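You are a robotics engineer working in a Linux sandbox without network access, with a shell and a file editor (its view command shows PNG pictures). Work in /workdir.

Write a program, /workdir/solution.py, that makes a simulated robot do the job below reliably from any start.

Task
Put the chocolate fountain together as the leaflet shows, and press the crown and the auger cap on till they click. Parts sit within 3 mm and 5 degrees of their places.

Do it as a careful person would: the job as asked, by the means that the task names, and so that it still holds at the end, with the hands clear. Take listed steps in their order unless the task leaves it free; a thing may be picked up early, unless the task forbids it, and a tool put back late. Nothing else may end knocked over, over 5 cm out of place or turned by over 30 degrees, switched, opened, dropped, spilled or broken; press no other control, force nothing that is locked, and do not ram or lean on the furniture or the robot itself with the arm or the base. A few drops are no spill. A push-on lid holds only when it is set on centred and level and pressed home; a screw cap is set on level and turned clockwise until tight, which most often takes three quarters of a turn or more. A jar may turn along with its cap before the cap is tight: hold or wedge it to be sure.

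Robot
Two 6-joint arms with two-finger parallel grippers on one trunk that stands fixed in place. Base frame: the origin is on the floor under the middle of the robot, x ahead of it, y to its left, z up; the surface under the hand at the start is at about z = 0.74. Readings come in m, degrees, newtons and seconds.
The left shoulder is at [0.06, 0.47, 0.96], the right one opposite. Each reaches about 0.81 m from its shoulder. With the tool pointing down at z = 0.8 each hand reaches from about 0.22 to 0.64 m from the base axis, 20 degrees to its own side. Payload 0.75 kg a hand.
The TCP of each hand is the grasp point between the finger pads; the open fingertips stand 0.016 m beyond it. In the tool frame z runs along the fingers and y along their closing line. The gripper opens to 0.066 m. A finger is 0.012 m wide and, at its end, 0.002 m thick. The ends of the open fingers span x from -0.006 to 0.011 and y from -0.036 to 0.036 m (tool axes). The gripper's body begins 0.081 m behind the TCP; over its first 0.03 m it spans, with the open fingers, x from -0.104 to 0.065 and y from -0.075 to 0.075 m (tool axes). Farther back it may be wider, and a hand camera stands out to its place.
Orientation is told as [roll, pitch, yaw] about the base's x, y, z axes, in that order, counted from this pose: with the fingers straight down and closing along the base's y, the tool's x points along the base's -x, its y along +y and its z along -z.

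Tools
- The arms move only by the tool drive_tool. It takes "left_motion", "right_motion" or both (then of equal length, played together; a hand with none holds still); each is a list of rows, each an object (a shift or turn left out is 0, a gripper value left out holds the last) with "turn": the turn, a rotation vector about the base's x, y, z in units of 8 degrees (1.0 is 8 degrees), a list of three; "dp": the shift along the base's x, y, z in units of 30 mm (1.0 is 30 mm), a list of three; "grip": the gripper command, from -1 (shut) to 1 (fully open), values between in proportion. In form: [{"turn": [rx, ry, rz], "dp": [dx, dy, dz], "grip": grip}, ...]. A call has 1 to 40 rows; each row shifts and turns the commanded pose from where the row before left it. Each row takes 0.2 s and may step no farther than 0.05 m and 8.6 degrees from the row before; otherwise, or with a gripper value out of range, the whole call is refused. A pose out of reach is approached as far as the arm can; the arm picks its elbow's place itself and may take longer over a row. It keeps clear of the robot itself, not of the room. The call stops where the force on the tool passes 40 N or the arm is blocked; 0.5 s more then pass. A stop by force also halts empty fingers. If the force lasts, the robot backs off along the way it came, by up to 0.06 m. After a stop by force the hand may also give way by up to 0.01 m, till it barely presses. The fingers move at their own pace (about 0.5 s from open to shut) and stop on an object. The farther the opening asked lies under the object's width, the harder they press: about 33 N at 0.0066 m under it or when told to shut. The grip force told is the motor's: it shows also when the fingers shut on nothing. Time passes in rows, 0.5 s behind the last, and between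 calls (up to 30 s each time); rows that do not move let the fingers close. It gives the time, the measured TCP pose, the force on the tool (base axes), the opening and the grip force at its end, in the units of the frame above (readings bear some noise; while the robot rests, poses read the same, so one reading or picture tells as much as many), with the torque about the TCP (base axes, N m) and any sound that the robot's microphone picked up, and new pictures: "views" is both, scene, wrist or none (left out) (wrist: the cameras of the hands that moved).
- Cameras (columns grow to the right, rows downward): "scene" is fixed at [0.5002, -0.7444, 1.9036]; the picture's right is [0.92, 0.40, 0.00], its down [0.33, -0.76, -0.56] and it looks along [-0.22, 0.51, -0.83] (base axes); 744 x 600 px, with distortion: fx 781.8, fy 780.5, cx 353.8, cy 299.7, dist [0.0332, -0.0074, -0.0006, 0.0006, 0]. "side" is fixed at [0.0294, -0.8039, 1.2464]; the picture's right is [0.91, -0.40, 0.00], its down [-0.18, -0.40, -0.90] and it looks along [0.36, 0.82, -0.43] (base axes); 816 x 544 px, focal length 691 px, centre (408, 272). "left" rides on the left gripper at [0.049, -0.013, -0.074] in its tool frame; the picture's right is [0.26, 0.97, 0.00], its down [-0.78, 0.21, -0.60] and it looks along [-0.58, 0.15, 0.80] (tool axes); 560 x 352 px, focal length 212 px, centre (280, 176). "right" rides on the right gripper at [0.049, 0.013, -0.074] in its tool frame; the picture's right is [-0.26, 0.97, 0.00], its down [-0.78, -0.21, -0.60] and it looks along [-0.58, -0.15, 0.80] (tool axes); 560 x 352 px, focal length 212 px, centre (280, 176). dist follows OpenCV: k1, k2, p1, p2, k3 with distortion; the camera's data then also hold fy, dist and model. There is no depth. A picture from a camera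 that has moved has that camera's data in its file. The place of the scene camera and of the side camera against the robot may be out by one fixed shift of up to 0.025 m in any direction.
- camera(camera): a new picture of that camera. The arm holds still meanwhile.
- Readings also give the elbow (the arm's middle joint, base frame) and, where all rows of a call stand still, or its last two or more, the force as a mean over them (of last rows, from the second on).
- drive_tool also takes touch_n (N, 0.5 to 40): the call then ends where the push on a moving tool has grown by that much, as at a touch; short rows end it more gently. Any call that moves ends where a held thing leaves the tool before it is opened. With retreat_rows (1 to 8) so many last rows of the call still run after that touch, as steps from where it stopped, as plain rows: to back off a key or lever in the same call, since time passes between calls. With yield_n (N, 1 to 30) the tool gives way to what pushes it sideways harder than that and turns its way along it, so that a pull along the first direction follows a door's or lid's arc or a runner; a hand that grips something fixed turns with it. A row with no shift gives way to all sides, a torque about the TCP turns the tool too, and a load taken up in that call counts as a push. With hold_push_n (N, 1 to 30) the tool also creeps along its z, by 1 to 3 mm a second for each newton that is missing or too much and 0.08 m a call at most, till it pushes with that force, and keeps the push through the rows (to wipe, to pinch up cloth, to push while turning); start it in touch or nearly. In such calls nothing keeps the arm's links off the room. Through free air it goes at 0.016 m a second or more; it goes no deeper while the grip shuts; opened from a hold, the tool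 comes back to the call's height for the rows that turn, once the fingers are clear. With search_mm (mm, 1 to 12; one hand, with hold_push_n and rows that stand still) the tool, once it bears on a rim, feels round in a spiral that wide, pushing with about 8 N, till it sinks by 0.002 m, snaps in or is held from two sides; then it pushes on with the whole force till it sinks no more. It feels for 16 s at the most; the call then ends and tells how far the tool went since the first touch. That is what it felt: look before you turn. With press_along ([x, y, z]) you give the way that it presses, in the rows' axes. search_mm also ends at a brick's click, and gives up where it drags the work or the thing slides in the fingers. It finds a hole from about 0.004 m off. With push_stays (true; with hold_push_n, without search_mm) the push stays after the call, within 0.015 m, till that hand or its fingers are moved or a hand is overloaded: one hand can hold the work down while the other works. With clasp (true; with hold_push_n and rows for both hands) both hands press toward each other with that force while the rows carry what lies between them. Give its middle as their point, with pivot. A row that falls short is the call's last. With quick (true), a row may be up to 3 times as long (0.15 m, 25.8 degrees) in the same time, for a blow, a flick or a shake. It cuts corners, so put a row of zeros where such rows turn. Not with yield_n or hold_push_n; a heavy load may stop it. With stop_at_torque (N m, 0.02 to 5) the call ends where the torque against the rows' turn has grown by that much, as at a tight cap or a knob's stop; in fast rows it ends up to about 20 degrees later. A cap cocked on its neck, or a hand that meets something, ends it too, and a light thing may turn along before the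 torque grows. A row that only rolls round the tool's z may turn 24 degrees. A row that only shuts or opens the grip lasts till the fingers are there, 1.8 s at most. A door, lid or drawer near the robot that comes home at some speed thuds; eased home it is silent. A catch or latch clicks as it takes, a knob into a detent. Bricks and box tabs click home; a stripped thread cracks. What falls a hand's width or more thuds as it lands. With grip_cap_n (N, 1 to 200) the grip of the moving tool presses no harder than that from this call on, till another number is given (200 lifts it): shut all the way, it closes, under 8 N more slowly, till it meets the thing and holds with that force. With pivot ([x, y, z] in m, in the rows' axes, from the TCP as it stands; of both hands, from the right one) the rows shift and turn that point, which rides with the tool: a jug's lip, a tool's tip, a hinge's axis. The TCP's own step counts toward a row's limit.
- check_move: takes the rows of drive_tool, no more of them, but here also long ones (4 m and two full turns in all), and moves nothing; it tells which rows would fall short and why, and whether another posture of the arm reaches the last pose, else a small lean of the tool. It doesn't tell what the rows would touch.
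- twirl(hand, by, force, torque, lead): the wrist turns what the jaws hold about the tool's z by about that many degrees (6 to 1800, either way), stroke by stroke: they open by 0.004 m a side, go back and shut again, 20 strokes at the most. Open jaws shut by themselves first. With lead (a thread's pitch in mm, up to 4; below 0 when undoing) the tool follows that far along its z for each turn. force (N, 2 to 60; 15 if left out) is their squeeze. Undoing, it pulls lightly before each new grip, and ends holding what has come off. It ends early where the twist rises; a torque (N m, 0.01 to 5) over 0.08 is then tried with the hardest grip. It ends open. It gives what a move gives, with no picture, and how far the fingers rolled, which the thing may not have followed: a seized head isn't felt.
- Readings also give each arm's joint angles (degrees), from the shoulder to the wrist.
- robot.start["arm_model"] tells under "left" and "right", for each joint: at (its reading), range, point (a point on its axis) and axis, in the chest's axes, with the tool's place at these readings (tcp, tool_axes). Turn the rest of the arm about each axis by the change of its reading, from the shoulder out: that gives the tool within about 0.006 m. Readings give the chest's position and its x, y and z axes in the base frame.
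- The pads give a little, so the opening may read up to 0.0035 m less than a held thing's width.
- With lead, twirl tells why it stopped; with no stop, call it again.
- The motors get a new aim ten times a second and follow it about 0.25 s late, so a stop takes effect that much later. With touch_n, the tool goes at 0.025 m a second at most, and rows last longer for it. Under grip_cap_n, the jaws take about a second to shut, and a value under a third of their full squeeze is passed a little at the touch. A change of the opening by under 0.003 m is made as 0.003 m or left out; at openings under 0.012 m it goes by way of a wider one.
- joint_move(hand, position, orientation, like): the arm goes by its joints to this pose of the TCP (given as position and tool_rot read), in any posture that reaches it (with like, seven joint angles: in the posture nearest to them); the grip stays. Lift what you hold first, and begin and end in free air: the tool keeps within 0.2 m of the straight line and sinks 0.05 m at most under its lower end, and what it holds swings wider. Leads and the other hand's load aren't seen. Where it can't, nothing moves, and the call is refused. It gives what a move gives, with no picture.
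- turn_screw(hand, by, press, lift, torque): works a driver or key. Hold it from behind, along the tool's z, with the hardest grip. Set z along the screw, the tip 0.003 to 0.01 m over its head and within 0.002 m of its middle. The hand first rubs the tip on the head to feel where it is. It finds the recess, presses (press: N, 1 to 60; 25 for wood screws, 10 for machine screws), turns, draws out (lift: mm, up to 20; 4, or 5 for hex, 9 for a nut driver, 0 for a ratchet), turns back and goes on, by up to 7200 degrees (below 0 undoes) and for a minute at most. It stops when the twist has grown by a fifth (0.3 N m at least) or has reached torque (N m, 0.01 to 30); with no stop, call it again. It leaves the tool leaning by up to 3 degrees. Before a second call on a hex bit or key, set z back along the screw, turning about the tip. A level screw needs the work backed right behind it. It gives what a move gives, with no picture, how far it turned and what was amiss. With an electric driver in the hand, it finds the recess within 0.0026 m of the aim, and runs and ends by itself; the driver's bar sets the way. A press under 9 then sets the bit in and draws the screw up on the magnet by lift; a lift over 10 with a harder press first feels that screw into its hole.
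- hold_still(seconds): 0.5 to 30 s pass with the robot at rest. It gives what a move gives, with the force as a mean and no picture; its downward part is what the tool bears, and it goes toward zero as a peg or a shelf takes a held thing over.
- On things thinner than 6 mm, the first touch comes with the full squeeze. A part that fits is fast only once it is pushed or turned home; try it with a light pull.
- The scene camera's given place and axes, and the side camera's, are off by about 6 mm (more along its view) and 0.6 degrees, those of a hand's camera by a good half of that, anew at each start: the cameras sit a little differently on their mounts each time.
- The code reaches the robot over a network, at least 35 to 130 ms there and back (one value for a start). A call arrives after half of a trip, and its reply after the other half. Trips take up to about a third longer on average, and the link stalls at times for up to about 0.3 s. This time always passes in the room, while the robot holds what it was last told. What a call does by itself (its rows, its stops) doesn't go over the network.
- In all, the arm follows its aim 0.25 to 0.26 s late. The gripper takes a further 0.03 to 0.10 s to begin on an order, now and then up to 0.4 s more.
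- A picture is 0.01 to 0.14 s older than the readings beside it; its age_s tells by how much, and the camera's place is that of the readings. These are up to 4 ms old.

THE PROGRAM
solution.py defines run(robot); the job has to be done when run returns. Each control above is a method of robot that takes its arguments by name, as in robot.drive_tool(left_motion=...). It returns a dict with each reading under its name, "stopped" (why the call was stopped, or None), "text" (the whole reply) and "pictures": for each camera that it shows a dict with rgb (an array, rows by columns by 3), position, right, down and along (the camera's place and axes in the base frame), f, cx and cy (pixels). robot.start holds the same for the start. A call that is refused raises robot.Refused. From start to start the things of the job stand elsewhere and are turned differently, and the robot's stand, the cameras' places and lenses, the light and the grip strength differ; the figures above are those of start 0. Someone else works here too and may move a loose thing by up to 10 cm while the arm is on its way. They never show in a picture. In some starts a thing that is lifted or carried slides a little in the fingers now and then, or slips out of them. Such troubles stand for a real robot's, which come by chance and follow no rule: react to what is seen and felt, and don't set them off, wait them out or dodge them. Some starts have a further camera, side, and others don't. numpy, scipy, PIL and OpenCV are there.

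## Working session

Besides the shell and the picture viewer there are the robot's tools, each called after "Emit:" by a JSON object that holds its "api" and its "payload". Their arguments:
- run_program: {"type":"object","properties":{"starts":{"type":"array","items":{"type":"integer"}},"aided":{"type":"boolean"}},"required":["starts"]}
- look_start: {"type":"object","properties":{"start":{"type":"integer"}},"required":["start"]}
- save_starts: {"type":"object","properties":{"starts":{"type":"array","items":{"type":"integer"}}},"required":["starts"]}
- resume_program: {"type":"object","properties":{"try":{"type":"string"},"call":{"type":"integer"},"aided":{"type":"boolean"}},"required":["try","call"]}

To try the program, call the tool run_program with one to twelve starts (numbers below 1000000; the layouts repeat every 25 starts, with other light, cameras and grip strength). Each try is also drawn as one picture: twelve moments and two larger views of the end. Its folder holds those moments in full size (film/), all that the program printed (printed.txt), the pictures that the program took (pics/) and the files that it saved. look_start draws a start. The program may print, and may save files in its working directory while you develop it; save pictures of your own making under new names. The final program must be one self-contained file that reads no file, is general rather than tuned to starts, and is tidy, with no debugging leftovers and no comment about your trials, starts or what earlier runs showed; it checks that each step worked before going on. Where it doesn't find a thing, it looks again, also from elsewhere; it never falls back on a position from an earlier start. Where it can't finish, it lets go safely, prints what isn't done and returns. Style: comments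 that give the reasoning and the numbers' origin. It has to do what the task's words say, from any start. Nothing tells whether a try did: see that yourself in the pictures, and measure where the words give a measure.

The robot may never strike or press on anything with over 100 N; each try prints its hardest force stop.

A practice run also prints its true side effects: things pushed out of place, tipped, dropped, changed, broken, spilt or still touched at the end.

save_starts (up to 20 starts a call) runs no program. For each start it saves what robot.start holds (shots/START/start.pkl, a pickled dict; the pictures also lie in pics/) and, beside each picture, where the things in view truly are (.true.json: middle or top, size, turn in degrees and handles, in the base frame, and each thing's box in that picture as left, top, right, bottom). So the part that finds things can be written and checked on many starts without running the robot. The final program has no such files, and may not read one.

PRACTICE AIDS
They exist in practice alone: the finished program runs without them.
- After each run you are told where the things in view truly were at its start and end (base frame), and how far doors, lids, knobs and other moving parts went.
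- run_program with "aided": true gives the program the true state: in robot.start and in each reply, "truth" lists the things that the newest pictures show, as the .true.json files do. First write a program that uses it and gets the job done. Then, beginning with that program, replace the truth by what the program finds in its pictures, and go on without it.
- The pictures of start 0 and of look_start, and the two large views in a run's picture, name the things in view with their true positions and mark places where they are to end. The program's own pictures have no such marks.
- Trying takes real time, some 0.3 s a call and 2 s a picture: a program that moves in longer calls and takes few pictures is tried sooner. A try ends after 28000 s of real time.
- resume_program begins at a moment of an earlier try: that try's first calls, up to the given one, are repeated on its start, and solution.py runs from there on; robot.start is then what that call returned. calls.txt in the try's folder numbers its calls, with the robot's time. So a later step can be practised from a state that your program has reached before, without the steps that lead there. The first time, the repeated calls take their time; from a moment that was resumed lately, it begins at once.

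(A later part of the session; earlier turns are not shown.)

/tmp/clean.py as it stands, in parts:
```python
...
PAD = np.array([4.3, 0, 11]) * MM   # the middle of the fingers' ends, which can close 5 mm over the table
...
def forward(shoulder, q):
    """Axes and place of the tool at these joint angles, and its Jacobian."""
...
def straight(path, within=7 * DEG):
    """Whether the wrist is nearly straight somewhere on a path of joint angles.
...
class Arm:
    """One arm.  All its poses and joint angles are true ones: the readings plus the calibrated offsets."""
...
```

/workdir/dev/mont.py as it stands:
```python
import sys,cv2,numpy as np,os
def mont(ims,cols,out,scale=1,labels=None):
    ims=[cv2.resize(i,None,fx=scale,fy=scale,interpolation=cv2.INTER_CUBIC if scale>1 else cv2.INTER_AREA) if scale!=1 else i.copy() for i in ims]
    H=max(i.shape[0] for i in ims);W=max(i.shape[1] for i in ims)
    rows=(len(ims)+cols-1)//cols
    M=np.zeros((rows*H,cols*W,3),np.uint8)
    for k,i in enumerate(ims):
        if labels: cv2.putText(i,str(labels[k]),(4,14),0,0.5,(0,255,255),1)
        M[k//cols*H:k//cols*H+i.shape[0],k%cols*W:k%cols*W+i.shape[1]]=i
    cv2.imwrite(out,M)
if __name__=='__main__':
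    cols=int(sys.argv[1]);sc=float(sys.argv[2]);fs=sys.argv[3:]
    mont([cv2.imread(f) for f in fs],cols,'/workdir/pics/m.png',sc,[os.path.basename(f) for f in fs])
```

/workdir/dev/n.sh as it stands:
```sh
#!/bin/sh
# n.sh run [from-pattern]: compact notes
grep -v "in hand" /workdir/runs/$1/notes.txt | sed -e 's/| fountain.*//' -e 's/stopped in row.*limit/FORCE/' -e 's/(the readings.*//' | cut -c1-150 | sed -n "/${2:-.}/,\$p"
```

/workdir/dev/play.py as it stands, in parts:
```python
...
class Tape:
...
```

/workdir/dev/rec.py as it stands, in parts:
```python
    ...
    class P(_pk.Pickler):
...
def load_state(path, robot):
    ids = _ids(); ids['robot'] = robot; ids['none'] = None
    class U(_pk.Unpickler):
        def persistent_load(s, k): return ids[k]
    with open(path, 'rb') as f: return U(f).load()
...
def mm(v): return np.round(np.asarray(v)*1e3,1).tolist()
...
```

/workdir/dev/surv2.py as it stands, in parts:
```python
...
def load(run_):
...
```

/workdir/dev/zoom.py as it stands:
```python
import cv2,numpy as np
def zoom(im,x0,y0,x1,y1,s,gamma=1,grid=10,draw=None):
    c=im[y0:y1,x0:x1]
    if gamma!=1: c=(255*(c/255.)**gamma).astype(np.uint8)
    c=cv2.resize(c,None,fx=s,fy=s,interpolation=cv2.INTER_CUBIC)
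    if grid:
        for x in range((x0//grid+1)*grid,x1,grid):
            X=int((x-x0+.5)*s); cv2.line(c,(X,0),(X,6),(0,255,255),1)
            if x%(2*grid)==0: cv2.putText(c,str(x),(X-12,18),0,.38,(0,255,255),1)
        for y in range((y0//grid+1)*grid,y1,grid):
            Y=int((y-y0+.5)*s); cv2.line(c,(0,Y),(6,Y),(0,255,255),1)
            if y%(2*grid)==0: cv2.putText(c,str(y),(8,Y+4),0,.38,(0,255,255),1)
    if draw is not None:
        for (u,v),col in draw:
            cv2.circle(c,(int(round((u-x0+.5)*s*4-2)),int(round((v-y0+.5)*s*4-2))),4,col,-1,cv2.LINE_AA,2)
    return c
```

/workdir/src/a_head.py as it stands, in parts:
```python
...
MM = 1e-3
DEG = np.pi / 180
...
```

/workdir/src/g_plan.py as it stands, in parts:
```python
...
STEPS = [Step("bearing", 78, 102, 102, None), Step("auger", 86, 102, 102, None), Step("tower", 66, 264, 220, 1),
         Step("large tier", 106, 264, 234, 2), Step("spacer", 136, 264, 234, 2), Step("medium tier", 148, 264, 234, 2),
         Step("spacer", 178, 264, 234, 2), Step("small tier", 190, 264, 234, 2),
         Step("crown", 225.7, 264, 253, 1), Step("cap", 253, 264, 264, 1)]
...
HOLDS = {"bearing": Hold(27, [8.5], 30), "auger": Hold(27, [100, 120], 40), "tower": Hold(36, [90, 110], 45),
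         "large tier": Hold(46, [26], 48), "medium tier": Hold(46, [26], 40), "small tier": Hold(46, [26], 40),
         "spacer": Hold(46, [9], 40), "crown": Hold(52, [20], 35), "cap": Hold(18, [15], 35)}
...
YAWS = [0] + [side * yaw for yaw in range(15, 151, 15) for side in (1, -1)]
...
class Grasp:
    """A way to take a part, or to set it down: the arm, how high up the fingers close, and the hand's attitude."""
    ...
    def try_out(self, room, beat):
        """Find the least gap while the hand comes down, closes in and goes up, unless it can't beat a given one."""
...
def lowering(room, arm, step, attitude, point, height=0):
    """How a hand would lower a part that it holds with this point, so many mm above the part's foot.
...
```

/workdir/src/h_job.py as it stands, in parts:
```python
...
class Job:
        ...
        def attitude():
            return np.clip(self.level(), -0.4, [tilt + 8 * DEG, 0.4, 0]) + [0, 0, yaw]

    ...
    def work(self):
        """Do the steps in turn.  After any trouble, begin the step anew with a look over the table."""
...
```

View /workdir/runs/032_start224/film.png

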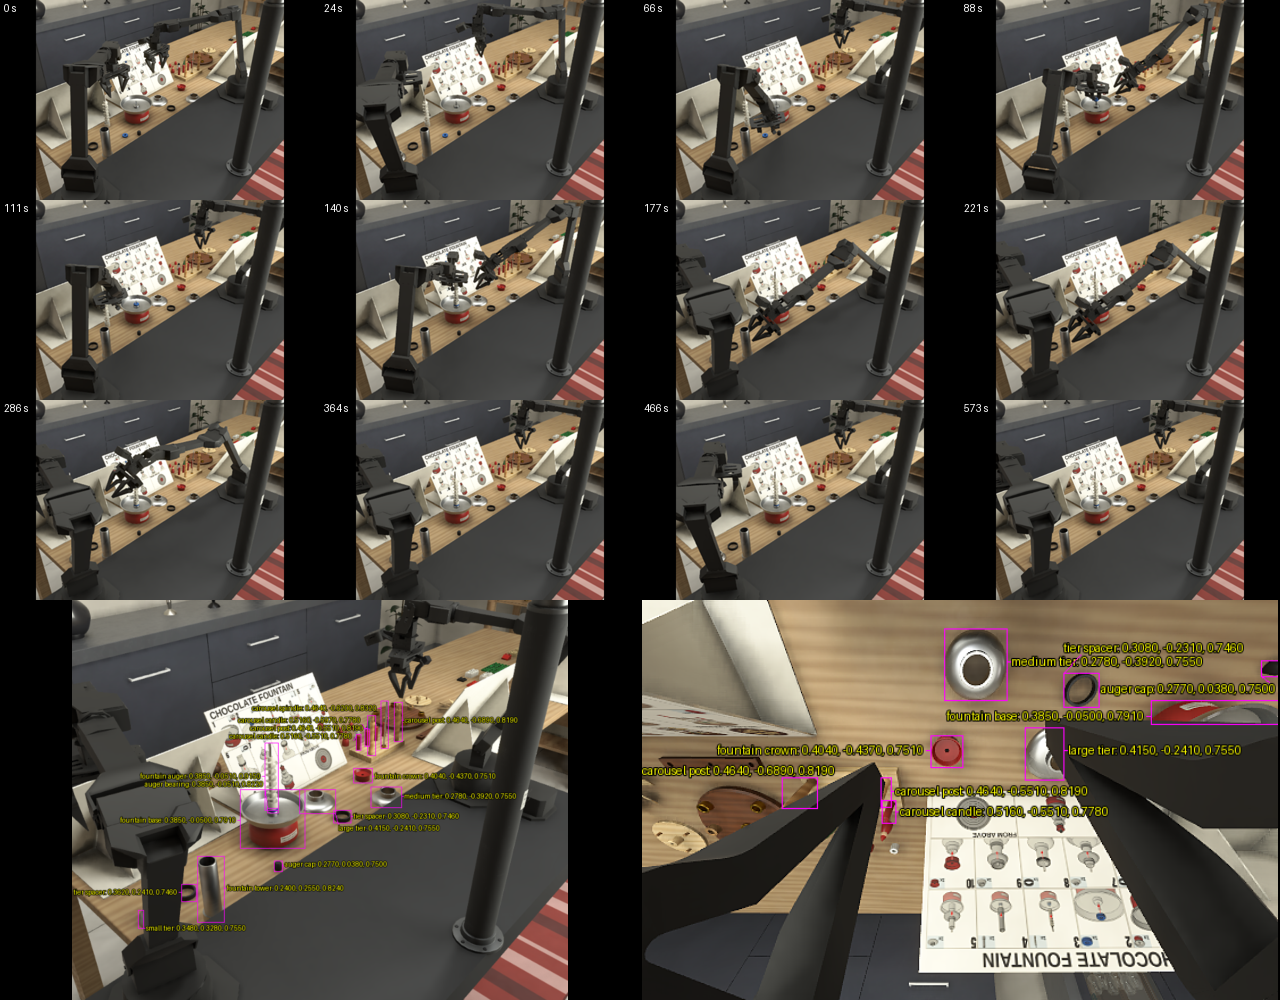

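```bash
cd /workdir && cat > dev/calls.py <<'EOF'
import pickle,sys,numpy as np
log=pickle.load(open('/workdir/runs/%s/log.pkl'%sys.argv[1],'rb'))
for i in range(int(sys.argv[2]),int(sys.argv[3])):
    n,k,r=log[i]
    hand=[h for h in('left','right') if h+'_motion' in k or k.get('hand')==h or k.get('camera')==h]
    h=hand[0] if hand else 'left'
    rows=k.get(h+'_motion',[])
    print(i,n,h,len(rows),'dp',np.round(sum([np.array(x.get('dp',[0,0,0])) for x in rows],np.zeros(3))*30).tolist(),'pos',r.get(h+'_position'),'q',r.get(h+'_joint angles'),'F',r.get(h+'_force'),'w',r.get(h+'_grip_width'),(r.get('stopped') or '')[:60])
    if len(sys.argv)>4: print('    ',r['text'][:600])
EOF
python dev/calls.py 032_start224 128 140; python dev/calls.py 032_start224 134 138 t; cat dev/pic.py dev/plan3.py dev/play.py
```

```text
128 joint_move right 0 dp [0.0, 0.0, 0.0] pos [0.2457, 0.228, 0.8613] q [75.1, 54.1, 0.0, 60.2, 0.0, 6.9, 2.1] F [-3.3, -12.1, 2.7] w 0.0539 
129 joint_move right 0 dp [0.0, 0.0, 0.0] pos [0.2462, 0.231, 0.8598] q [75.1, 54.9, 0.0, 58.8, 0.3, 7.4, 1.7] F [-3.0, -9.8, 3.0] w 0.0539 
130 joint_move right 0 dp [0.0, 0.0, 0.0] pos [0.2474, 0.2343, 0.8582] q [75.1, 55.8, 0.0, 57.5, 0.0, 7.3, 2.1] F [-3.2, -12.6, 1.7] w 0.0539 
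131 drive_tool right 3 dp [0.0, 0.0, 0.0] pos [0.2473, 0.2351, 0.8583] q [75.2, 56.0, 0.0, 57.0, -1.1, 7.8, 3.0] F [-1.4, -8.3, 2.3] w 0.0352 
132 drive_tool right 4 dp [0.0, 1.0, 65.0] pos [0.2467, 0.2339, 0.8918] q [75.1, 52.6, 0.0, 56.8, 0.1, 11.9, 1.9] F [0.2, 2.6, -6.2] w 0.0352 
133 camera right 0 dp [0.0, 0.0, 0.0] pos None q None F None w None 
134 drive_tool right 30 dp [138.0, -301.0, 201.0] pos [0.2417, 0.2119, 1.0088] q [75.1, 42.0, 0.0, 51.1, -0.1, 33.1, 2.2] F [-0.6, -5.3, -3.6] w 0.0352 stopped in row 11 (right hand): the force on the tool passed
135 drive_tool left 1 dp [0.0, 0.0, 0.0] pos [0.2699, 0.4131, 1.0693] q [15.0, -26.5, 0.0, 113.8, 0.2, 93.1, -2.1] F [1.2, -1.0, 0.2] w 0.0656 
136 joint_move left 0 dp [0.0, 0.0, 0.0] pos [0.2717, 0.4128, 1.0744] q [15.0, -26.2, 0.0, 112.6, 0.2, 93.9, -2.1] F [-3.6, 1.2, -2.7] w 0.0656 
137 drive_tool right 11 dp [-6.0, -20.0, 162.0] pos [0.2416, 0.2143, 1.1193] q [75.0, 50.4, 0.0, 15.1, 0.4, 58.4, 1.9] F [-1.1, -6.5, -2.2] w 0.0352 
138 drive_tool left 1 dp [0.0, 0.0, 0.0] pos [0.2722, 0.4125, 1.0753] q [15.0, -26.1, 0.0, 112.4, 0.2, 94.0, -2.1] F [-2.9, 0.8, -3.4] w 0.0656 
139 joint_move left 0 dp [0.0, 0.0, 0.0] pos [0.2717, 0.4128, 1.0753] q [14.9, -26.1, 0.0, 112.4, 0.3, 94.2, -2.3] F [-4.0, 0.6, -3.7] w 0.0656 
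134 drive_tool right 30 dp [138.0, -301.0, 201.0] pos [0.2417, 0.2119, 1.0088] q [75.1, 42.0, 0.0, 51.1, -0.1, 33.1, 2.2] F [-0.6, -5.3, -3.6] w 0.0352 stopped in row 11 (right hand): the force on the tool passed
     time_s: 194.3
left_position: [0.2699, 0.4131, 1.0693]
left_tool_rot: [-0.2, 0.4, -17.1]
left_force: [0.3, -1.0, 0.6]
left_ft_torque: [0.0, -0.03, 0.0]
left_grip_width: 0.0656
left_grasp_force: 0.0
left_joint angles: [15.0, -26.5, 0.0, 113.8, 0.2, 93.1, -2.1]
left_elbow: [-0.0182, 0.4907, 1.2549]
right_position: [0.2417, 0.2119, 1.0088]
right_tool_rot: [2.9, -53.8, 71.5]
right_force: [-0.6, -5.3, -3.6]
right_ft_torque: [0.07, -0.08, 0.03]
right_grip_width: 0.0352
right_grasp_force: 32.8
right_joint angles: [75.1, 42.0, 0.0, 51.1, -0.1, 33.1, 2.2]
right_elbow: [0.1229, -0.233, 1.143]
right joint
135 drive_tool left 1 dp [0.0, 0.0, 0.0] pos [0.2699, 0.4131, 1.0693] q [15.0, -26.5, 0.0, 113.8, 0.2, 93.1, -2.1] F [1.2, -1.0, 0.2] w 0.0656 
     time_s: 195.1
left_position: [0.2699, 0.4131, 1.0693]
left_tool_rot: [-0.2, 0.4, -17.1]
left_force: [1.2, -1.0, 0.2]
left_mean force: [0.6, -0.14, -0.08]
left_ft_torque: [0.0, 0.02, 0.02]
left_grip_width: 0.0656
left_grasp_force: 0.3
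left_joint angles: [15.0, -26.5, 0.0, 113.8, 0.2, 93.1, -2.1]
left_elbow: [-0.0182, 0.4907, 1.2549]
right_position: [0.2419, 0.2126, 1.0119]
right_tool_rot: [2.9, -54.0, 71.4]
right_force: [-3.1, -9.5, -3.9]
right_mean force: [-2.8, -9.66, -3.87]
right_ft_torque: [0.11, -0.1, -0.03]
right_grip_width: 0.0352
right_grasp_force: 33.0
right_joint angles: [75.1, 42.0, 
136 joint_move left 0 dp [0.0, 0.0, 0.0] pos [0.2717, 0.4128, 1.0744] q [15.0, -26.2, 0.0, 112.6, 0.2, 93.9, -2.1] F [-3.6, 1.2, -2.7] w 0.0656 
     time_s: 196.0
left_position: [0.2717, 0.4128, 1.0744]
left_tool_rot: [-0.2, 0.3, -17.1]
left_force: [-3.6, 1.2, -2.7]
left_ft_torque: [-0.06, -0.17, 0.0]
left_grip_width: 0.0656
left_grasp_force: 0.0
left_joint angles: [15.0, -26.2, 0.0, 112.6, 0.2, 93.9, -2.1]
left_elbow: [-0.0161, 0.49, 1.2552]
right_position: [0.2419, 0.2128, 1.0124]
right_tool_rot: [2.9, -54.1, 71.4]
right_force: [-3.6, -10.2, -3.8]
right_ft_torque: [0.14, -0.1, 0.04]
right_grip_width: 0.0352
right_grasp_force: 32.8
right_joint angles: [75.1, 42.0, 0.0, 50.5, -0.1, 33.4, 2.2]
right_elbow: [0.1229, -0.233, 1.143]
chest posi
137 drive_tool right 11 dp [-6.0, -20.0, 162.0] pos [0.2416, 0.2143, 1.1193] q [75.0, 50.4, 0.0, 15.1, 0.4, 58.4, 1.9] F [-1.1, -6.5, -2.2] w 0.0352 
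     time_s: 198.2
left_position: [0.2721, 0.4125, 1.0752]
left_tool_rot: [-0.2, 0.3, -17.1]
left_force: [-3.1, 1.6, -2.8]
left_ft_torque: [-0.05, -0.19, 0.04]
left_grip_width: 0.0656
left_grasp_force: 0.1
left_joint angles: [15.0, -26.1, 0.0, 112.4, 0.2, 94.0, -2.1]
left_elbow: [-0.016, 0.4902, 1.2558]
right_position: [0.2416, 0.2143, 1.1193]
right_tool_rot: [3.5, -56.2, 71.2]
right_force: [-1.1, -6.5, -2.2]
right_ft_torque: [0.15, 0.02, 0.0]
right_grip_width: 0.0352
right_grasp_force: 32.5
right_joint angles: [75.0, 50.4, 0.0, 15.1, 0.4, 58.4, 1.9]
right_elbow: [0.1289, -0.21, 1.1049]
right hand 
"""pic.py run call call ...: montage of the pictures at these calls, with truth"""
import sys; sys.path.insert(0,'/workdir/dev')
import pickle,glob,cv2,numpy as np
from mont import mont
d='/workdir/runs/'+sys.argv[1]; L=pickle.load(open(d+'/log.pkl','rb'))
first=min([int(f.split('_')[-1][:-4]) for f in glob.glob(d+'/state_*.pkl')]) if 'RESUME = (' in open(d+'/solution.py').read() else 0
ims=[];names=[]
a=sys.argv[2:]
calls=[c for x in a for c in (range(int(x.split('-')[0]),int(x.split('-')[1])+1) if '-' in x else [int(x)])]
for c in calls:
    for k,p in (L[c-first][2].get('pictures') or {}).items():
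        ims.append(cv2.imdecode(p['rgb'],1)[:,:,::-1].copy()); names.append(f'{c} {k}')
mont(ims,3 if len(ims)>4 else 2,'/workdir/pics/m.png',1,names)
from vis import *
import time
class A:
    line=Arm.line; around=Arm.around
    def __init__(s,n): s.name=n; s.shoulder=SHOULDER*[1,-SIDE[n],1]
arms=[A('left'),A('right')]
def tag(g): return '%s%d/%d'%(g.arm.name[0],round(g.attitude[0]/DEG),round(g.attitude[2]/DEG)) if g.arm else 'NONE'
for n in map(int,sys.argv[1:]) if sys.argv[1:] else range(25):
    B=[standing(nm,np.r_[c,TABLE]) for nm,c in true_parts(n)]
    room=Room(); room.base=[b for b in B if b.name=='base'][0]; B.remove(room.base); room.loose=B; room.widen(); out=[]; t0=time.time()
    room.bare=[np.r_[x,y,TABLE] for x in np.arange(.15,.66,.02) for y in np.arange(-.62,.56,.02) if all(np.hypot(x-b.t[0],y-b.t[1])>b.shape.radius+.03 for b in room.bodies())]
    for step in STEPS:
        g=grasp_for(room,arms,step)
        if gap_of(g)<ENOUGH:
            t1=time.time(); w=way_out(room,arms,step,max(LEAST,gap_of(g)+2*MM))
            out.append('[%s %.0f'%(step.name,gap_of(g)*1e3)+(' move %s %s %s by %s'%(w[0].body.name,tag(w[0]),tag(w[1]),((w[1].body.t-w[0].body.t)[:2]*1e3).round()) if w else '')+' %.0fs]'%(time.time()-t1))
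            if w: w[0].body.t=w[1].body.t; g=grasp_for(room,arms,step)
        if not g: out.append('FAIL'); break
        arm=g.arm; park=(arm.around(15,.22,1.07),LEVEL)
        p,c1=room.route(arm,park,(g.hover(),g.attitude),PAD,open_for(step.name))
        room.loose.remove(g.body); R,t,_=forward(arm.shoulder,backward(arm.shoulder,g.place(),g.attitude,PAD)[0]); held=Frame(R.T,R.T@(g.body.t-t),shape=g.body.shape)
        p,c2=room.route(arm,(g.body.t+.04*UP,g.attitude),(room.base.t+(step.over+12)*MM*UP,np.array(upright(held.R[:,2]))),held.t,HOLDS[step.name].width*MM,held)
        out.append(tag(g)+('!' if g.awkward-abs(g.attitude[0]/DEG-HOLDS[step.name].tilt)-.3*abs(g.attitude[2]/DEG)>25 else '')+('' if g.clearance>=AMPLE else '*%.0f'%(g.clearance*1e3))+('' if min(c1,c2)>.015 else '(route %.0f %.0f)'%(c1*1e3,c2*1e3)))
        room.mounted.append(Frame(t=step.seat*MM*UP,parent=room.base,shape=SHAPES[step.name]))
    print(n,' '.join(out),'%.0fs'%(time.time()-t0),flush=True)
"""offline replay of the present build against a logged try: play(run, call) -> job, with FITS collected"""
import sys,glob,pickle,json,os
sys.path.insert(0,'/workdir/dev')
os.environ.setdefault('NOTES','/tmp/notes.txt')
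exec(compile(open(os.environ.get('SOL','/workdir/solution.py')).read(),'solution.py','exec'))
from zoom import zoom
from mont import mont
np.set_printoptions(suppress=True,linewidth=200)
def bgr(v): return (v.rgb[:,:,::-1]*255).astype(np.uint8)
def overlay(fit,view,s=3,box=None,gamma=.8,bodies=None,pad=12):
    d=[];P=[]
    for m in fit.matches:
        if m['view'] is view and (bodies is None or m['body'] in bodies):
            ok=m['clear']*np.exp(-(m.get('rest',m['offset'])/.8)**2); px=m['pixels'] if 'pixels' in m else view.project(m['points']+fit.farther[view,m['body']]*m['ray'])
            d+=[(p,(0,255,0) if o>.5 else (0,255,255) if o>.15 else (0,0,255)) for p,o in zip(px,ok)]; P.append(px)
    if box is None:
        if not P: return bgr(view)
        P=np.vstack(P); box=np.r_[np.maximum(P.min(0)-pad,0),np.minimum(P.max(0)+pad,view.size)].astype(int)
    if s>20: s=min(8,s/max(box[2]-box[0],box[3]-box[1]))
    return zoom(bgr(view),*box,s,gamma,0,d)
def unpack(r):
    r=dict(r)
    if r.get('pictures'): r['pictures']={k:dict(p,rgb=cv2.imdecode(p['rgb'],1)) for k,p in r['pictures'].items()}
    return r
class Done(BaseException): pass
def rundir(name): return sorted(glob.glob(f'/workdir/runs/{name}*' if '_' not in name else f'/workdir/runs/{name}'))[-1]
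def log(name): return pickle.load(open(rundir(name)+'/log.pkl','rb'))
class Tape:
    Refused=RuntimeError
    def __init__(s,name,call=0,last=1e9):
        s.dir=rundir(name); s.L=log(name); first=min([int(f.split('_')[-1][:-4]) for f in glob.glob(s.dir+'/state_*.pkl')]+[1e9]) if 'RESUME = (' in open(s.dir+'/solution.py').read() else 0
        s.first=first; s.i=call-first; s.start=unpack(s.L[0][2]); s.last=last-first
    def __getattr__(s,n):
        def f(**k):
            if s.i+1>=len(s.L) or s.i>=s.last: raise Done
            if n!='camera':
                if s.L[s.i+1][0]=='camera': return {'stopped':None,'text':'',**{a:b for l in s.L[max(0,s.i-3):s.i+1] for a,b in l[2].items() if a!='pictures'}}
                s.i+=1; return unpack(s.L[s.i][2])
            r={}
            while True:
                s.i+=1
                if s.i>=len(s.L): raise Done
                r.update(s.L[s.i][2])
                if s.L[s.i][0]=='camera' and s.L[s.i][1]==k: return unpack(r)
        return f
FITS=[]; _init=Fit.__init__
def _hook(self,*a,**k):
    _init(self,*a,**k); FITS.append(self)
    if 'TAPE' in globals(): self.call=TAPE.i+TAPE.first
Fit.__init__=_hook
def play(name,call=0,last=1e9,prep=None):
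    global TAPE; TAPE=t=Tape(name,call,last); job=None
    try:
        job=load_state(f'{t.dir}/state_{call}.pkl',t) if call else Job(t)
        if prep: prep(job)
        job.work()
    except (Done,SystemExit): pass
    return job
def show(fits,cols=2,s=760,out='/workdir/pics/m.png',**k):
    mont([overlay(f,v,s,**k) for f in fits for v in f.views],cols,out,1,[f'{getattr(f,"call","")} {getattr(getattr(v,"arm",0),"name","")} {sup(f,None,v)}' for f in fits for v in f.views])
```

```bash
cd /workdir && cat > dev/t10.py <<'EOF'
import sys; sys.path.insert(0,'/workdir/dev')
from play import *
f=Arm.follow
def fol(s,path,*a,**k):
    if TAPE.i+TAPE.first==133:
        for q in path: print(np.degrees(q).round(1), mm(forward(s.shoulder,q)[1]), np.round(np.linalg.svd(forward(s.shoulder,q)[2])[1][-1],3))
    return f(s,path,*a,**k)
Arm.follow=fol
import play as P
t=P.Tape('032_start224',90,135); P.TAPE=TAPE=t
job=load_state(t.dir+'/state_90.pkl',t)
try: job.work()
except P.Done: pass
for r in t.L[134][1]['right_motion']: print(np.round(r['dp'],2),np.round(r['turn'],2))
print(t.L[134][2]['text'][-900:]); print(t.L[137][2]['text'][-900:])
EOF
python dev/t10.py
```

```text
[75.7 50.4 55.5  0.  14.1  0. ] [240.8, 238.3, 922.5] 0.081
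[75.7 48.9 54.   0.  17.1  0. ] [240.8, 238.3, 945.4] 0.089
[75.7 47.6 51.9  0.  20.5  0. ] [240.8, 238.3, 968.2] 0.085
[75.7 46.7 49.2  0.  24.1  0. ] [240.8, 238.3, 991.0] 0.079
[75.7 46.2 45.8  0.  28.   0. ] [240.8, 238.3, 1013.8] 0.072
[75.7 46.3 41.3  0.  32.4  0. ] [240.8, 238.3, 1036.7] 0.063
[75.7 47.1 35.5  0.  37.5  0. ] [240.8, 238.3, 1059.5] 0.051
[75.7 47.1 35.5  0.  37.5  0. ] [240.8, 238.3, 1059.5] 0.051
[75.7 39.4 47.7  0.  32.9  0. ] [235.6, 217.5, 1068.6] 0.076
[75.7 33.4 56.6  0.  30.   0. ] [230.4, 196.8, 1077.7] 0.093
[75.7 28.  63.9  0.  28.1  0. ] [225.1, 176.0, 1086.7] 0.107
[75.7 23.1 70.1  0.  26.8  0. ] [219.9, 155.3, 1095.8] 0.119
[75.7 18.4 75.6  0.  26.   0. ] [214.6, 134.5, 1104.9] 0.121
[75.6 13.9 80.5  0.  25.6  0. ] [209.4, 113.8, 1114.0] 0.114
[75.6  9.6 84.8  0.  25.6  0. ] [204.1, 93.0, 1123.1] 0.11
[75.6  5.3 88.7  0.  26.   0. ] [198.9, 72.2, 1132.1] 0.106
[75.6  1.1 92.3  0.  26.6  0. ] [193.7, 51.5, 1141.2] 0.103
[75.6 -3.  95.4  0.  27.6  0. ] [188.4, 30.7, 1150.3] 0.101
[75.6 -7.1 98.2  0.  28.9  0. ] [183.2, 10.0, 1159.4] 0.099
[73.  -6.5 97.5  0.  28.9 -0.1] [205.8, 7.0, 1159.4] 0.1
[70.4 -5.9 96.9  0.  28.9 -0.2] [228.4, 3.0, 1159.4] 0.101
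[67.8 -5.3 96.2  0.  29.  -0.4] [251.0, -2.2, 1159.4] 0.102
[65.2 -4.7 95.6  0.  29.  -0.5] [273.5, -8.4, 1159.4] 0.103
[62.6 -4.  94.9  0.  29.  -0.6] [295.7, -15.7, 1159.4] 0.104
[60.  -3.4 94.2  0.  29.1 -0.7] [317.8, -24.0, 1159.4] 0.105
[57.4 -2.8 93.5  0.  29.2 -0.8] [339.6, -33.5, 1159.4] 0.106
[54.8 -2.2 92.8  0.  29.2 -1. ] [361.0, -44.0, 1159.4] 0.107
[52.1 -1.6 92.1  0.  29.3 -1.1] [382.1, -55.5, 1159.4] 0.108
[52.1 -1.6 92.1  0.  29.3 -1.1] [382.1, -55.5, 1159.4] 0.108
[52.1 -1.4 96.6  0.  24.6 -1.1] [382.1, -55.5, 1134.4] 0.093
Step 3: the right arm was stopped (stopped in row 11 (right hand): the force on the tool passed its limit at 40 N (the readings are from after the stop); the commanded pose is now the measured one).
[-0.01 -0.04  0.91] [ 0.04 -0.01  0.  ]
[-0.01 -0.04  0.76] [-0.  0.  0.]
[-0.01 -0.04  0.76] [-0.  0.  0.]
[-0.01 -0.04  0.76] [-0.  0.  0.]
[-0.01 -0.05  0.76] [-0.  0.  0.]
[-0.01 -0.05  0.77] [ 0. -0.  0.]
[ 0.03  0.11 -0.18] [-0.27  0.07  0.  ]
[0. 0. 0.] [0. 0. 0.]
[-0.22 -0.85  0.97] [ 0.21 -0.06 -0.  ]
[-0.18 -0.7   0.23] [-0.01  0.   -0.  ]
[-0.18 -0.7   0.23] [-0.01  0.   -0.  ]
[-0.18 -0.69  0.23] [-0.01  0.   -0.  ]
[-0.18 -0.69  0.24] [-0.01  0.   -0.  ]
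[-0.18 -0.69  0.24] [-0.01  0.   -0.  ]
[-0.18 -0.69  0.24] [-0.01  0.   -0.  ]
[-0.19 -0.71  0.2 ] [-0.07  0.02  0.  ]
[-0.1  -0.71  0.25] [-0.01  0.   -0.03]
[-0.19 -0.69  0.25] [-0.01  0.    0.  ]
[-0.19 -0.69  0.25] [-0.01  0.    0.  ]
[ 0.81  0.1  -0.17] [-0.08 -0.01 -0.31]
[ 0.75 -0.14  0.  ] [-0.   -0.01 -0.32]
[ 0.75 -0.18  0.  ] [-0.   -0.01 -0.32]
[ 0.74 -0.22  0.  ] [-0.   -0.01 -0.32]
[ 0.74 -0.25  0.  ] [-0.   -0.01 -0.32]
[ 0.73 -0.29  0.  ] [-0.   -0.01 -0.32]
[ 0.72 -0.32  0.  ] [-0.   -0.01 -0.32]
[ 0.71 -0.36  0.  ] [-0.01 -0.01 -0.32]
[ 0.7  -0.39  0.  ] [-0.01 -0.01 -0.32]
[0. 0. 0.] [0. 0. 0.]
[-0.01 -0.01 -1.01] [-0.03  0.03 -0.  ]
ol_rot: [-0.2, 0.4, -17.1]
left_force: [0.3, -1.0, 0.6]
left_ft_torque: [0.0, -0.03, 0.0]
left_grip_width: 0.0656
left_grasp_force: 0.0
left_joint angles: [15.0, -26.5, 0.0, 113.8, 0.2, 93.1, -2.1]
left_elbow: [-0.0182, 0.4907, 1.2549]
right_position: [0.2417, 0.2119, 1.0088]
right_tool_rot: [2.9, -53.8, 71.5]
right_force: [-0.6, -5.3, -3.6]
right_ft_torque: [0.07, -0.08, 0.03]
right_grip_width: 0.0352
right_grasp_force: 32.8
right_joint angles: [75.1, 42.0, 0.0, 51.1, -0.1, 33.1, 2.2]
right_elbow: [0.1229, -0.233, 1.143]
right joints allow a turn about the tool's z of: [170.0, -170.0]
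chest position: [0.0, 0.0001, 0.9603]
chest axes: [[1.0, 0.0, 0.0], [0.0, 1.0, -0.0001], [0.0, 0.0001, 1.0]]
stops so far: 1, the hardest at 40 N
stopped in row 11 (right hand): the force on the tool passed its limit at 40 N (the readings are from after the stop); the commanded pose is now the measured one
sition: [0.2721, 0.4125, 1.0752]
left_tool_rot: [-0.2, 0.3, -17.1]
left_force: [-3.1, 1.6, -2.8]
left_ft_torque: [-0.05, -0.19, 0.04]
left_grip_width: 0.0656
left_grasp_force: 0.1
left_joint angles: [15.0, -26.1, 0.0, 112.4, 0.2, 94.0, -2.1]
left_elbow: [-0.016, 0.4902, 1.2558]
right_position: [0.2416, 0.2143, 1.1193]
right_tool_rot: [3.5, -56.2, 71.2]
right_force: [-1.1, -6.5, -2.2]
right_ft_torque: [0.15, 0.02, 0.0]
right_grip_width: 0.0352
right_grasp_force: 32.5
right_joint angles: [75.0, 50.4, 0.0, 15.1, 0.4, 58.4, 1.9]
right_elbow: [0.1289, -0.21, 1.1049]
right hand out of reach, approached as far as the arm can: row 8 (row 8: the arm is stretched; short by 0.006 m and 0.0 degrees)
right joints allow a turn about the tool's z of: [170.0, -170.0]
chest position: [0.0, 0.0001, 0.9603]
chest axes: [[1.0, 0.0, 0.0], [0.0, 1.0, 0.0], [0.0, 0.0, 1.0]]
stops so far: 1, the hardest at 40 N
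```

```bash
cd /workdir && sh dev/n.sh 032_start205 | grep -B8 -A12 "TROUBLE" | cut -c1-170 | head -70; echo ======; sh dev/n.sh 032_start204 | grep -B22 -A8 "sticks at" | cut -c1-170
```

```text
    down z 8 [1.3, -0.3, 0.0] F [-3.5, 1.2, 3.9]
  set down at [390.0, 220.0, 740.0]
    settle z 5 x2 [0.8, -1.3, 1.2]
    down z -1 [1.5, -1.6, 1.2] F [-4.2, 3.0, 3.7]
  pick spacer left 9.0 [50.0, 0.0, 0.0] room 13.6 at [391.5, 218.4, 740.4]
  hover moved [30.0, -28.8, -0.9] 0.49/153
    settle z 13 x1 [-1.1, 0.3, -1.8]
    down z 8 [-2.0, -0.5, -1.3] F [-4.1, 1.7, 4.4]
  TROUBLE the fingers didn't close well on the spacer 0.49/153
-- recover [call 263]
  locate True 14 views 0.72/5409 base [372.5, -145.8, 740.1] [('med', 0.8), ('sma', 0.8), ('cap', 0.76), ('spa', 0.75), ('spa', 0.72), ('cro', 0.72)] 
== [call 307] t=432 spacer
  pick spacer left 9.0 [50.0, 0.0, 0.0] room 13.8 at [448.6, 155.5, 740.0]
  hover moved [-0.5, -2.0, -0.4] 0.51/206
    settle z 13 x1 [-1.5, 0.4, 0.0]
    down z 9 [-1.0, 0.1, 0.9] F [-4.7, 2.4, 3.7]
    lowering gap 10.0 [50.0, 1.0, 0.0]
  see  [-0.7, 1.3, 279.1] [-0.4, 0.0] true [-1.0, 1.0, 279.0] tilt 1 0.65/218 0.70/45 
    settle z 269 x3 [1.2, -0.9, -0.0]
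    settle z 240 x1 [1.9, -1.0, 1.4]
  see  [2.3, -1.2, 235.1] [-1.6, 2.2] true [2.0, -1.0, 235.0] tilt 2 0.73/215 0.65/86 
--
  on guide 0.67 [0.2, 0.6, 177.9] [0.1, 0.5]
  see  [-0.4, 0.7, 177.7] [2.2, -0.1] true [0.0, 0.0, 178.0] tilt 0 0.65/121 0.78/79 
== [call 433] t=673 small tier
  pick small tier right 26.0 [40.0, 0.0, 0.0] room 21.8 at [301.8, 126.0, 740.0]
  hover moved [1.9, -0.8, -1.2] 0.71/242
    settle z 31 x1 [-1.0, -1.5, -1.6]
    down z 25 [0.0, 0.0, 0.8] F [-4.4, -9.0, 2.7]
  !! drive_tool stopped in row 4 (right hand): the held thing left the tool; the commanded pose is now the measured one None
  TROUBLE the right arm was stopped (stopped in row 4 (right hand): the held thing left the tool; the commanded pose is now the measured one) 0.71/242
-- recover [call 440]
  locate True 14 views 0.69/4768 base [373.1, -145.2, 740.1] [('sma', 0.81), ('cap', 0.75), ('cro', 0.6)] offsets [[-0.5, 0.1, 0.0, 1.0, 1.3, 0.9], [-
== [call 479] t=742 small tier
  pick small tier right 26.0 [40.0, 0.0, 0.0] room 25.8 at [306.5, 122.4, 740.0]
  hover moved [2.5, -1.8, -2.1] 0.30/255
    settle z 30 x1 [1.2, -0.4, -0.6]
    down z 24 [1.1, -0.4, -0.1] F [-4.0, -9.9, 2.4]
    lowering gap 12.199999809265137 [41.0, 1.0, 0.0]
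  see  [0.2, -0.6, 275.7] [0.0, -0.3] true [0.0, -1.0, 275.0] tilt 1 0.68/334 0.63/93 
    settle z 269 x1 [1.1, -0.3, 0.4]
    settle z 240 x1 [1.0, 0.0, -1.0]
  see  [-0.1, -1.0, 238.9] [-0.1, 0.4] true [0.0, -1.0, 239.0] tilt 0 0.66/338 0.68/132 
======
    settle z 23 x2 [1.2, -0.2, 1.4]
    down z 18 [0.9, 1.1, 0.9] F [-4.8, -1.9, 2.6]
    lowering gap 27.600000381469727 [45.0, 0.0, 0.0]
  see  [-1.8, -1.0, 270.7] [-0.0, -0.6] true [-2.0, -1.0, 270.0] tilt 1 0.80/250 0.71/82 
    settle z 269 x1 [0.3, -0.9, 0.9]
    settle z 259 x1 [-0.2, 0.1, -0.5]
  see  [-0.1, 0.3, 258.9] [-0.0, 0.0] true [0.0, 0.0, 258.0] tilt 0 0.78/250 0.75/71 
    settle z 257 x1 [0.5, 0.2, -1.2]
    down z 246 [0.0, -0.9, -2.9] F [0.8, 2.3, 3.2]
  DIP crown right [0, 0] -9.9
    down z 231 [1.5, 0.2, 3.6] F [3.0, 4.3, 6.8]
    down z 223 [3.4, 1.0, 11.0] F [2.0, 2.9, 9.6]
  see  [2.4, 1.9, 232.6] [-3.2, -4.7] true [3.0, 1.0, 233.0] tilt 6 0.77/237 0.72/71 
    settle z 236 x2 [-0.6, -0.1, -0.2]
    down z 223 [0.8, 2.9, 8.3] F [-1.3, -1.3, 5.9]
  see  [0.6, 1.2, 233.6] [4.0, 5.4] true [2.0, 2.0, 233.0] tilt 7 0.77/231 0.73/71 
    settle z 237 x5 [0.7, 2.5, 17.7]
    down z 242 [0.6, 2.5, 12.0] F [-3.8, -4.2, 11.4]
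  see  [-0.4, 2.6, 254.2] [-0.7, -1.2] true [0.0, 2.0, 253.0] tilt 1 0.71/244 0.80/71 
    settle z 257 x5 [-2.3, -0.3, -3.1]
    down z 242 [1.3, 3.3, 11.8] F [2.6, 4.2, 14.4]
  see  [0.5, 1.8, 253.8] [-0.7, -1.5] true [2.0, 2.0, 253.0] tilt 2 0.71/245 0.78/70 
  TROUBLE the crown sticks at the top 0.58/732
-- recover [call 542]
  set down at [516.2, -240.5, 740.0]
    settle z 5 x5 [2.0, -2.0, 0.5]
    down z -1 [2.3, -2.1, 1.5] F [-3.8, -2.6, 3.2]
  locate True 14 views 0.63/4985 base [448.4, 40.6, 740.1] [('cro', 0.72), ('cap', 0.69)] offsets [[-1.2, 0.2, -0.1, 1.5, -2.6, -1.4], [-1.0, 0.2, -0.
== [call 601] t=850 crown
  pick crown right 20.0 [45.0, 0.0, 0.0] room 46.0 at [519.4, -242.7, 740.0]
  hover moved [1.4, 4.2, -1.7] 0.77/194
```

```bash
cd /workdir && ls -d runs/*_start* | wc -l; grep -H "left the tool\|gone from" runs/*/printed.txt | sed -e 's/the commanded.*//' -e 's/runs.//' -e 's/.printed.txt//' | cut -c1-150; echo; grep -H "close well\|not where\|sticks\|go on\|click\|limit\|reach" runs/02[6-9]*/printed.txt runs/03*/printed.txt | sed -e 's/runs.//' -e 's/.printed.txt//' | cut -c1-110
```

```text
128
022_start2:Step 4: the right arm was stopped (stopped in row 1 (right hand): the held thing left the tool; 
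022_start2:Step 4: the left arm was stopped (stopped in row 1 (right hand): the held thing left the tool; 
022_start2:Step 4: the right arm was stopped (stopped in row 4 (right hand): the held thing left the tool; 
024_start13:Step 4: the large tier is gone from the hand.
024_start13:Step 4: the left arm was stopped (stopped in row 1 (right hand): the held thing left the tool; 
024_start14:Step 6: the right arm was stopped (stopped in row 4 (right hand): the held thing left the tool; 
025_start22:Step 7: the spacer is gone from the hand.
026_start19:Step 9: the right arm was stopped (stopped in row 6 (right hand): the held thing left the tool; 
026_start23:Step 10: the right arm was stopped (stopped in row 6 (right hand): the held thing left the tool; 
027_start27:Step 5: the spacer is gone from the hand.
031_start202:Step 4: the right arm was stopped (stopped (right hand): the held thing left the tool; 
031_start204:Step 3: the left arm was stopped (stopped in row 1 (left hand): the held thing left the tool; 
031_start205:Step 4: the right arm was stopped (stopped in row 4 (right hand): the held thing left the tool; 
031_start205:Step 8: the right arm was stopped (stopped in row 4 (right hand): the held thing left the tool; 
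032_start204:Step 4: the right arm was stopped (stopped in row 4 (right hand): the held thing left the tool; 
032_start205:Step 8: the right arm was stopped (stopped in row 4 (right hand): the held thing left the tool; 

026_start16:Step 5: the spacer is not where it was.
026_start21:Step 1: the left arm was stopped (stopped in row 6 (left hand): the force on the tool passed its l
026_start21:Step 1: the left arm was stopped (stopped in row 6 (left hand): the force on the tool passed its l
026_start21:Step 1: the left arm was stopped (stopped in row 1 (left hand): the force on the tool passed its l
026_start21:Step 5: the fingers didn't close well on the spacer.
026_start23:Step 10: the cap is not where it was.
026_start23:Step 10: the cap is not where it was.
026_start23:Step 10: the cap is not where it was.
026_start23:Step 10: the cap is not where it was.
026_start23:Step 10: the cap is not where it was.
026_start23:Step 10: the right arm was stopped (stopped in row 34 (right hand): the force on the tool passed i
026_start23:Step 10: the right arm was stopped (stopped in row 34 (right hand): the force on the tool passed i
026_start24:Step 3: the right arm was stopped (stopped in row 10 (right hand): the force on the tool passed it
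026_start24:Step 3: the right arm was stopped (out of reach).
026_start30:Step 2: the fountain is not where it was.
026_start50:Step 1: the bearing is not where it was.
027_start27:Step 5: the fingers didn't close well on the spacer.
027_start46:Step 7: the fingers didn't close well on the spacer.
027_start49:Step 4: the fingers didn't close well on the large tier.
027_start49:Step 4: the fingers didn't close well on the large tier.
027_start49:Step 4: the fingers didn't close well on the large tier.
027_start49:Step 4: the large tier is not where it was.
027_start49:Step 4: the large tier is not where it was.
027_start49:Step 4: the large tier is not where it was.
027_start49:Step 4: the large tier is not where it was.
027_start49:Step 4: the large tier is not where it was.
028_start44:Step 7: the spacer is not where it was.
028_start44:Step 10: the fingers didn't close well on the cap.
028_start44:Step 10: the left arm was stopped (out of reach).
028_start48:Step 1: the fingers didn't close well on the bearing.
028_start49:Step 6: the right arm was stopped (stopped in row 1 (right hand): the force on the tool passed its
028_start49:Step 7: the fingers didn't close well on the spacer.
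028_start49:Step 7: the fingers didn't close well on the spacer.
028_start49:Step 7: the fingers didn't close well on the spacer.
028_start57:Step 5: the spacer is not where it was.
028_start58:Step 9: the crown is not where it was.
029_start100:Step 6: the medium tier is not where it was.
029_start103:Step 6: the medium tier is not where it was.
029_start110:Step 9: the crown is not where it was.
029_start111:Step 1: the left arm was stopped (stopped in row 1 (left hand): the force on the tool passed its 
030_start115:Step 1: the bearing is not where it was.
030_start117:Step 10: the cap is not where it was.
030_start117:Step 10: the cap is not where it was.
030_start117:Step 10: the cap is not where it was.
030_start117:Step 10: the cap is not where it was.
030_start117:Step 10: the cap is not where it was.
030_start117:Step 10: the cap is not where it was.
030_start119:Step 1: the bearing is not where it was.
030_start121:Step 10: the cap is not where it was.
031_start203:Step 1: the fingers didn't close well on the bearing.
031_start204:Step 3: the tower is not where it was.
031_start204:Step 3: the tower is not where it was.
031_start204:Step 3: the tower is not where it was.
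031_start204:Step 3: the tower is not where it was.
031_start205:Step 1: the fingers didn't close well on the bearing.
031_start205:Step 8: the left arm was stopped (out of reach).
031_start224:Step 3: the right arm was stopped (stopped in row 12 (right hand): the force on the tool passed i
031_start224:Step 3: the right arm was stopped (out of reach).
032_start204:Step 9: the crown sticks at the top.
032_start205:Step 5: the fingers didn't close well on the spacer.
032_start224:Step 3: the right arm was stopped (stopped in row 11 (right hand): the force on the tool passed i
032_start224:Step 3: the right arm was stopped (out of reach).
032_start224:Step 3: the right arm was stopped (stopped in row 10 (right hand): the force on the tool passed i
032_start224:Step 3: the right arm was stopped (out of reach).
032_start224:Step 3: the right arm was stopped (stopped in row 10 (right hand): the force on the tool passed i
032_start224:Step 3: the right arm was stopped (out of reach).
032_start224:Step 3: the right arm was stopped (stopped in row 10 (right hand): the force on the tool passed i
032_start224:Step 3: the right arm was stopped (out of reach).
```

```bash
cd /workdir && cat > dev/t11.py <<'EOF'
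import sys; sys.path.insert(0,'/workdir/dev')
from play import *
t=Tape('032_start224',90,135)
job=load_state(t.dir+'/state_90.pkl',t)
room=job.room; step=STEPS[2]; hold=HOLDS['tower']; body=[b for b in room.loose if b.name=='tower'][0]
for arm,height,tilt in product(job.arms,hold.heights,np.radians(range(20,71,5))):
    upper,lower,good,gap=lowering(room,arm,step,np.array([tilt,0,0]),PAD,height)
    gs=[Grasp(arm,body,height*MM,np.array([tilt,0,y*DEG])) for y in YAWS]
    for g in gs: g.try_out(room,0)
    print(arm.name,height,round(tilt/DEG),good,mm(gap),'str',straight(upper[-1:],14*DEG),straight(lower,9*DEG),[(round(g.attitude[2]/DEG),round(g.clearance*1e3),round(g.awkward)) for g in gs if g.clearance>0][:6], 'within',sum(g.within for g in gs))
EOF
python dev/t11.py; cat dev/e10.py; cat dev/vis.py | head -40
```

```text
left 90 20 False 1.0 str False False [(0, 9, 25), (15, 9, 30), (-15, 9, 30), (30, 9, 34), (-30, 9, 34), (45, 9, 39)] within 21
left 90 25 False 7.599999904632568 str False False [(0, 11, 20), (15, 11, 25), (-15, 11, 25), (30, 11, 29), (-30, 11, 29), (45, 11, 34)] within 21
left 90 30 False 9.0 str False False [(0, 13, 35), (45, 13, 29), (-45, 13, 29), (60, 13, 33), (-60, 13, 33), (75, 13, 38)] within 21
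left 90 35 False 9.0 str False False [(0, 15, 30), (45, 15, 24), (-45, 15, 24), (60, 15, 28), (-60, 15, 28), (75, 15, 33)] within 21
left 90 40 False 9.0 str False False [(45, 19, 19), (-45, 19, 19), (60, 19, 23), (-60, 19, 23), (75, 19, 28), (-75, 19, 27)] within 21
left 90 45 True 10.0 str False False [] within 21
left 90 50 True 11.0 str False True [] within 21
left 90 55 True 12.0 str False True [] within 18
left 90 60 True 13.0 str False True [] within 16
left 90 65 True 14.0 str True True [] within 14
left 90 70 True 15.0 str True True [] within 14
left 110 20 False 8.0 str False False [(0, 28, 25), (15, 28, 30), (-15, 28, 30), (30, 28, 34), (-30, 28, 34), (45, 28, 39)] within 21
left 110 25 False 8.0 str False False [(0, 29, 20), (15, 29, 25), (-15, 29, 25), (30, 29, 29), (-30, 29, 29), (45, 29, 34)] within 21
left 110 30 False 9.0 str False False [(0, 30, 35), (30, 30, 24), (-30, 30, 24), (45, 30, 29), (-45, 30, 29), (60, 30, 33)] within 21
left 110 35 False 9.0 str False False [(0, 31, 30), (30, 32, 19), (-30, 31, 19), (45, 32, 24), (-45, 32, 24), (60, 32, 28)] within 21
left 110 40 False 9.0 str False False [(45, 33, 19), (-45, 33, 19), (60, 33, 23), (-60, 33, 23), (75, 33, 28), (-75, 33, 27)] within 21
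left 110 45 True 10.0 str False False [] within 21
left 110 50 True 11.0 str False False [] within 21
left 110 55 True 12.0 str False True [] within 20
left 110 60 True 13.0 str False True [] within 18
left 110 65 True 14.0 str True True [] within 16
left 110 70 True 15.0 str True True [] within 14
right 90 20 False 1.0 str False False [] within 0
right 90 25 True 7.599999904632568 str False False [] within 0
right 90 30 True 9.0 str False False [] within 0
right 90 35 True 9.0 str False False [] within 0
right 90 40 True 9.0 str False False [] within 0
right 90 45 True 10.0 str False True [] within 0
right 90 50 True 11.0 str False True [] within 3
right 90 55 True 12.0 str False True [] within 3
right 90 60 True 13.0 str True True [(0, 3, 60)] within 3
right 90 65 True 14.0 str True True [] within 3
right 90 70 True 15.0 str True False [] within 3
right 110 20 False 8.0 str False False [] within 0
right 110 25 False 8.0 str False False [] within 0
right 110 30 True 9.0 str False False [] within 0
right 110 35 True 9.0 str False False [] within 0
right 110 40 True 9.0 str False False [] within 0
right 110 45 True 10.0 str False False [] within 0
right 110 50 True 11.0 str False True [] within 3
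right 110 55 True 12.0 str False True [] within 3
right 110 60 True 13.0 str True True [(0, 20, 60)] within 3
right 110 65 True 14.0 str True True [(0, 16, 65)] within 5
right 110 70 True 15.0 str True False [(0, 11, 70)] within 5

_thread = Job.thread; _dropped = set()
def _thr(self, step):
    if self.done not in _dropped and self.done in (0, 4, 6, 8, 9):
        _dropped.add(self.done); rs = np.random.RandomState(int(self.rig.reading['time_s'] * 10))
        if self.done in (0, 4, 6) and rs.rand() < 0.4: return _thread(self, step)
        self.travel(self.arm, self.on_axis(step, step.over + 12), self.level(), self.held.t)
        self.watch(step, self.held.t)
        self.measure(2 * MM, 2 * DEG)
        k = rs.randint(3)
        if k > 0: self.centre(step, step.over + 5, 2 * MM)
        if k > 1: self.centre(step, step.mouth + 6, 2.5 * MM)
        self.arm.grip(self.arm.opening() + 6 * MM); self.arm.grip(0); self.arm.look(); self.idle().look()
        note('  DROPPED', k, mm(self.arm.opening()), _rel(self, step.name, self.on_axis(step, step.mouth)))
        if not self.still_held(): raise Trouble('test drop')
    _thread(self, step)
Job.thread = _thr
import sys,glob,pickle,json,os
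sys.path.insert(0,'/workdir/dev')
for f in sorted(glob.glob('/workdir/src/[a-y]_*.py')): exec(compile(open(f).read(),f,'exec'))
import explib as X
from zoom import zoom
from mont import mont
np.set_printoptions(suppress=True,linewidth=200)
def shot(s): return pickle.load(open(f'/workdir/shots/{s}/start.pkl','rb'))
def truth(s):
    th={}
    for p in glob.glob(f'/workdir/shots/{s}/pics/*.true.json'):
        for t in json.load(open(p))['things']: th[(t['name'],tuple(t['centre']))]=t
    return list(th.values())
def bgr(v): return (v.rgb[:,:,::-1]*255).astype(np.uint8)
def overlay(fit,view,s=3,box=None,gamma=.8,bodies=None,pad=12):
    d=[];P=[]
    for m in fit.matches:
        if m['view'] is view and (bodies is None or m['body'] in bodies):
            ok=m['clear']*np.exp(-(m.get('rest',m['offset'])/.8)**2)
            px=m['pixels']
            d+=[(p,(0,255,0) if o>.5 else (0,255,255) if o>.15 else (0,0,255)) for p,o in zip(px,ok)]; P.append(px)
    if box is None:
        if not P: return np.zeros((10,10,3),np.uint8)
        P=np.vstack(P); box=np.r_[np.maximum(P.min(0)-pad,0),np.minimum(P.max(0)+pad,view.size)].astype(int)
    if s>20: s=min(8,s/max(box[2]-box[0],box[3]-box[1]))
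    return zoom(bgr(view),*box,s,gamma,0,d)
def nominal_mount(h):
    s=X.SG[h]; t=np.array([.0485,s*.013,-.0743]); z=unit(np.array([-.577,-s*.153,.802])); x=np.array([-s*.256,.967,0]); x=unit(x-z*(x@z))
    return np.c_[x,np.cross(z,x),z],t
def schur(fit,shape_jac,P,width=.7,reach=1.5):
    """normal equations of extra parameters with the fit's poses eliminated"""
    fit.match(reach)
    J=np.vstack([fit.jacobian(m) for m in fit.matches]); S=np.vstack([shape_jac(m) for m in fit.matches])
    o=np.concatenate([m['offset'] for m in fit.matches]); w=np.concatenate([m['clear'] for m in fit.matches])/(1+(o/width)**2)**2
    prior=block_diag(*[f.weight for f in fit.free]); pull=-prior@np.concatenate([f.offset() for f in fit.free])
    A=prior+J.T@(w[:,None]*J); B=J.T@(w[:,None]*S); Ai=np.linalg.inv(A)
    for m in fit.matches: m['rest']=m['offset']
    return S.T@(w[:,None]*S)-B.T@Ai@B, S.T@(w*o)-B.T@Ai@(pull+J.T@(w*o))
def calib_mount(st,h):
    tool=Frame(); m=Frame(*nominal_mount(h),parent=tool,spread=[.0035]*3+[.004]*3); v=View(st['pictures'][h],m); w=st[h+'_grip_width']
```

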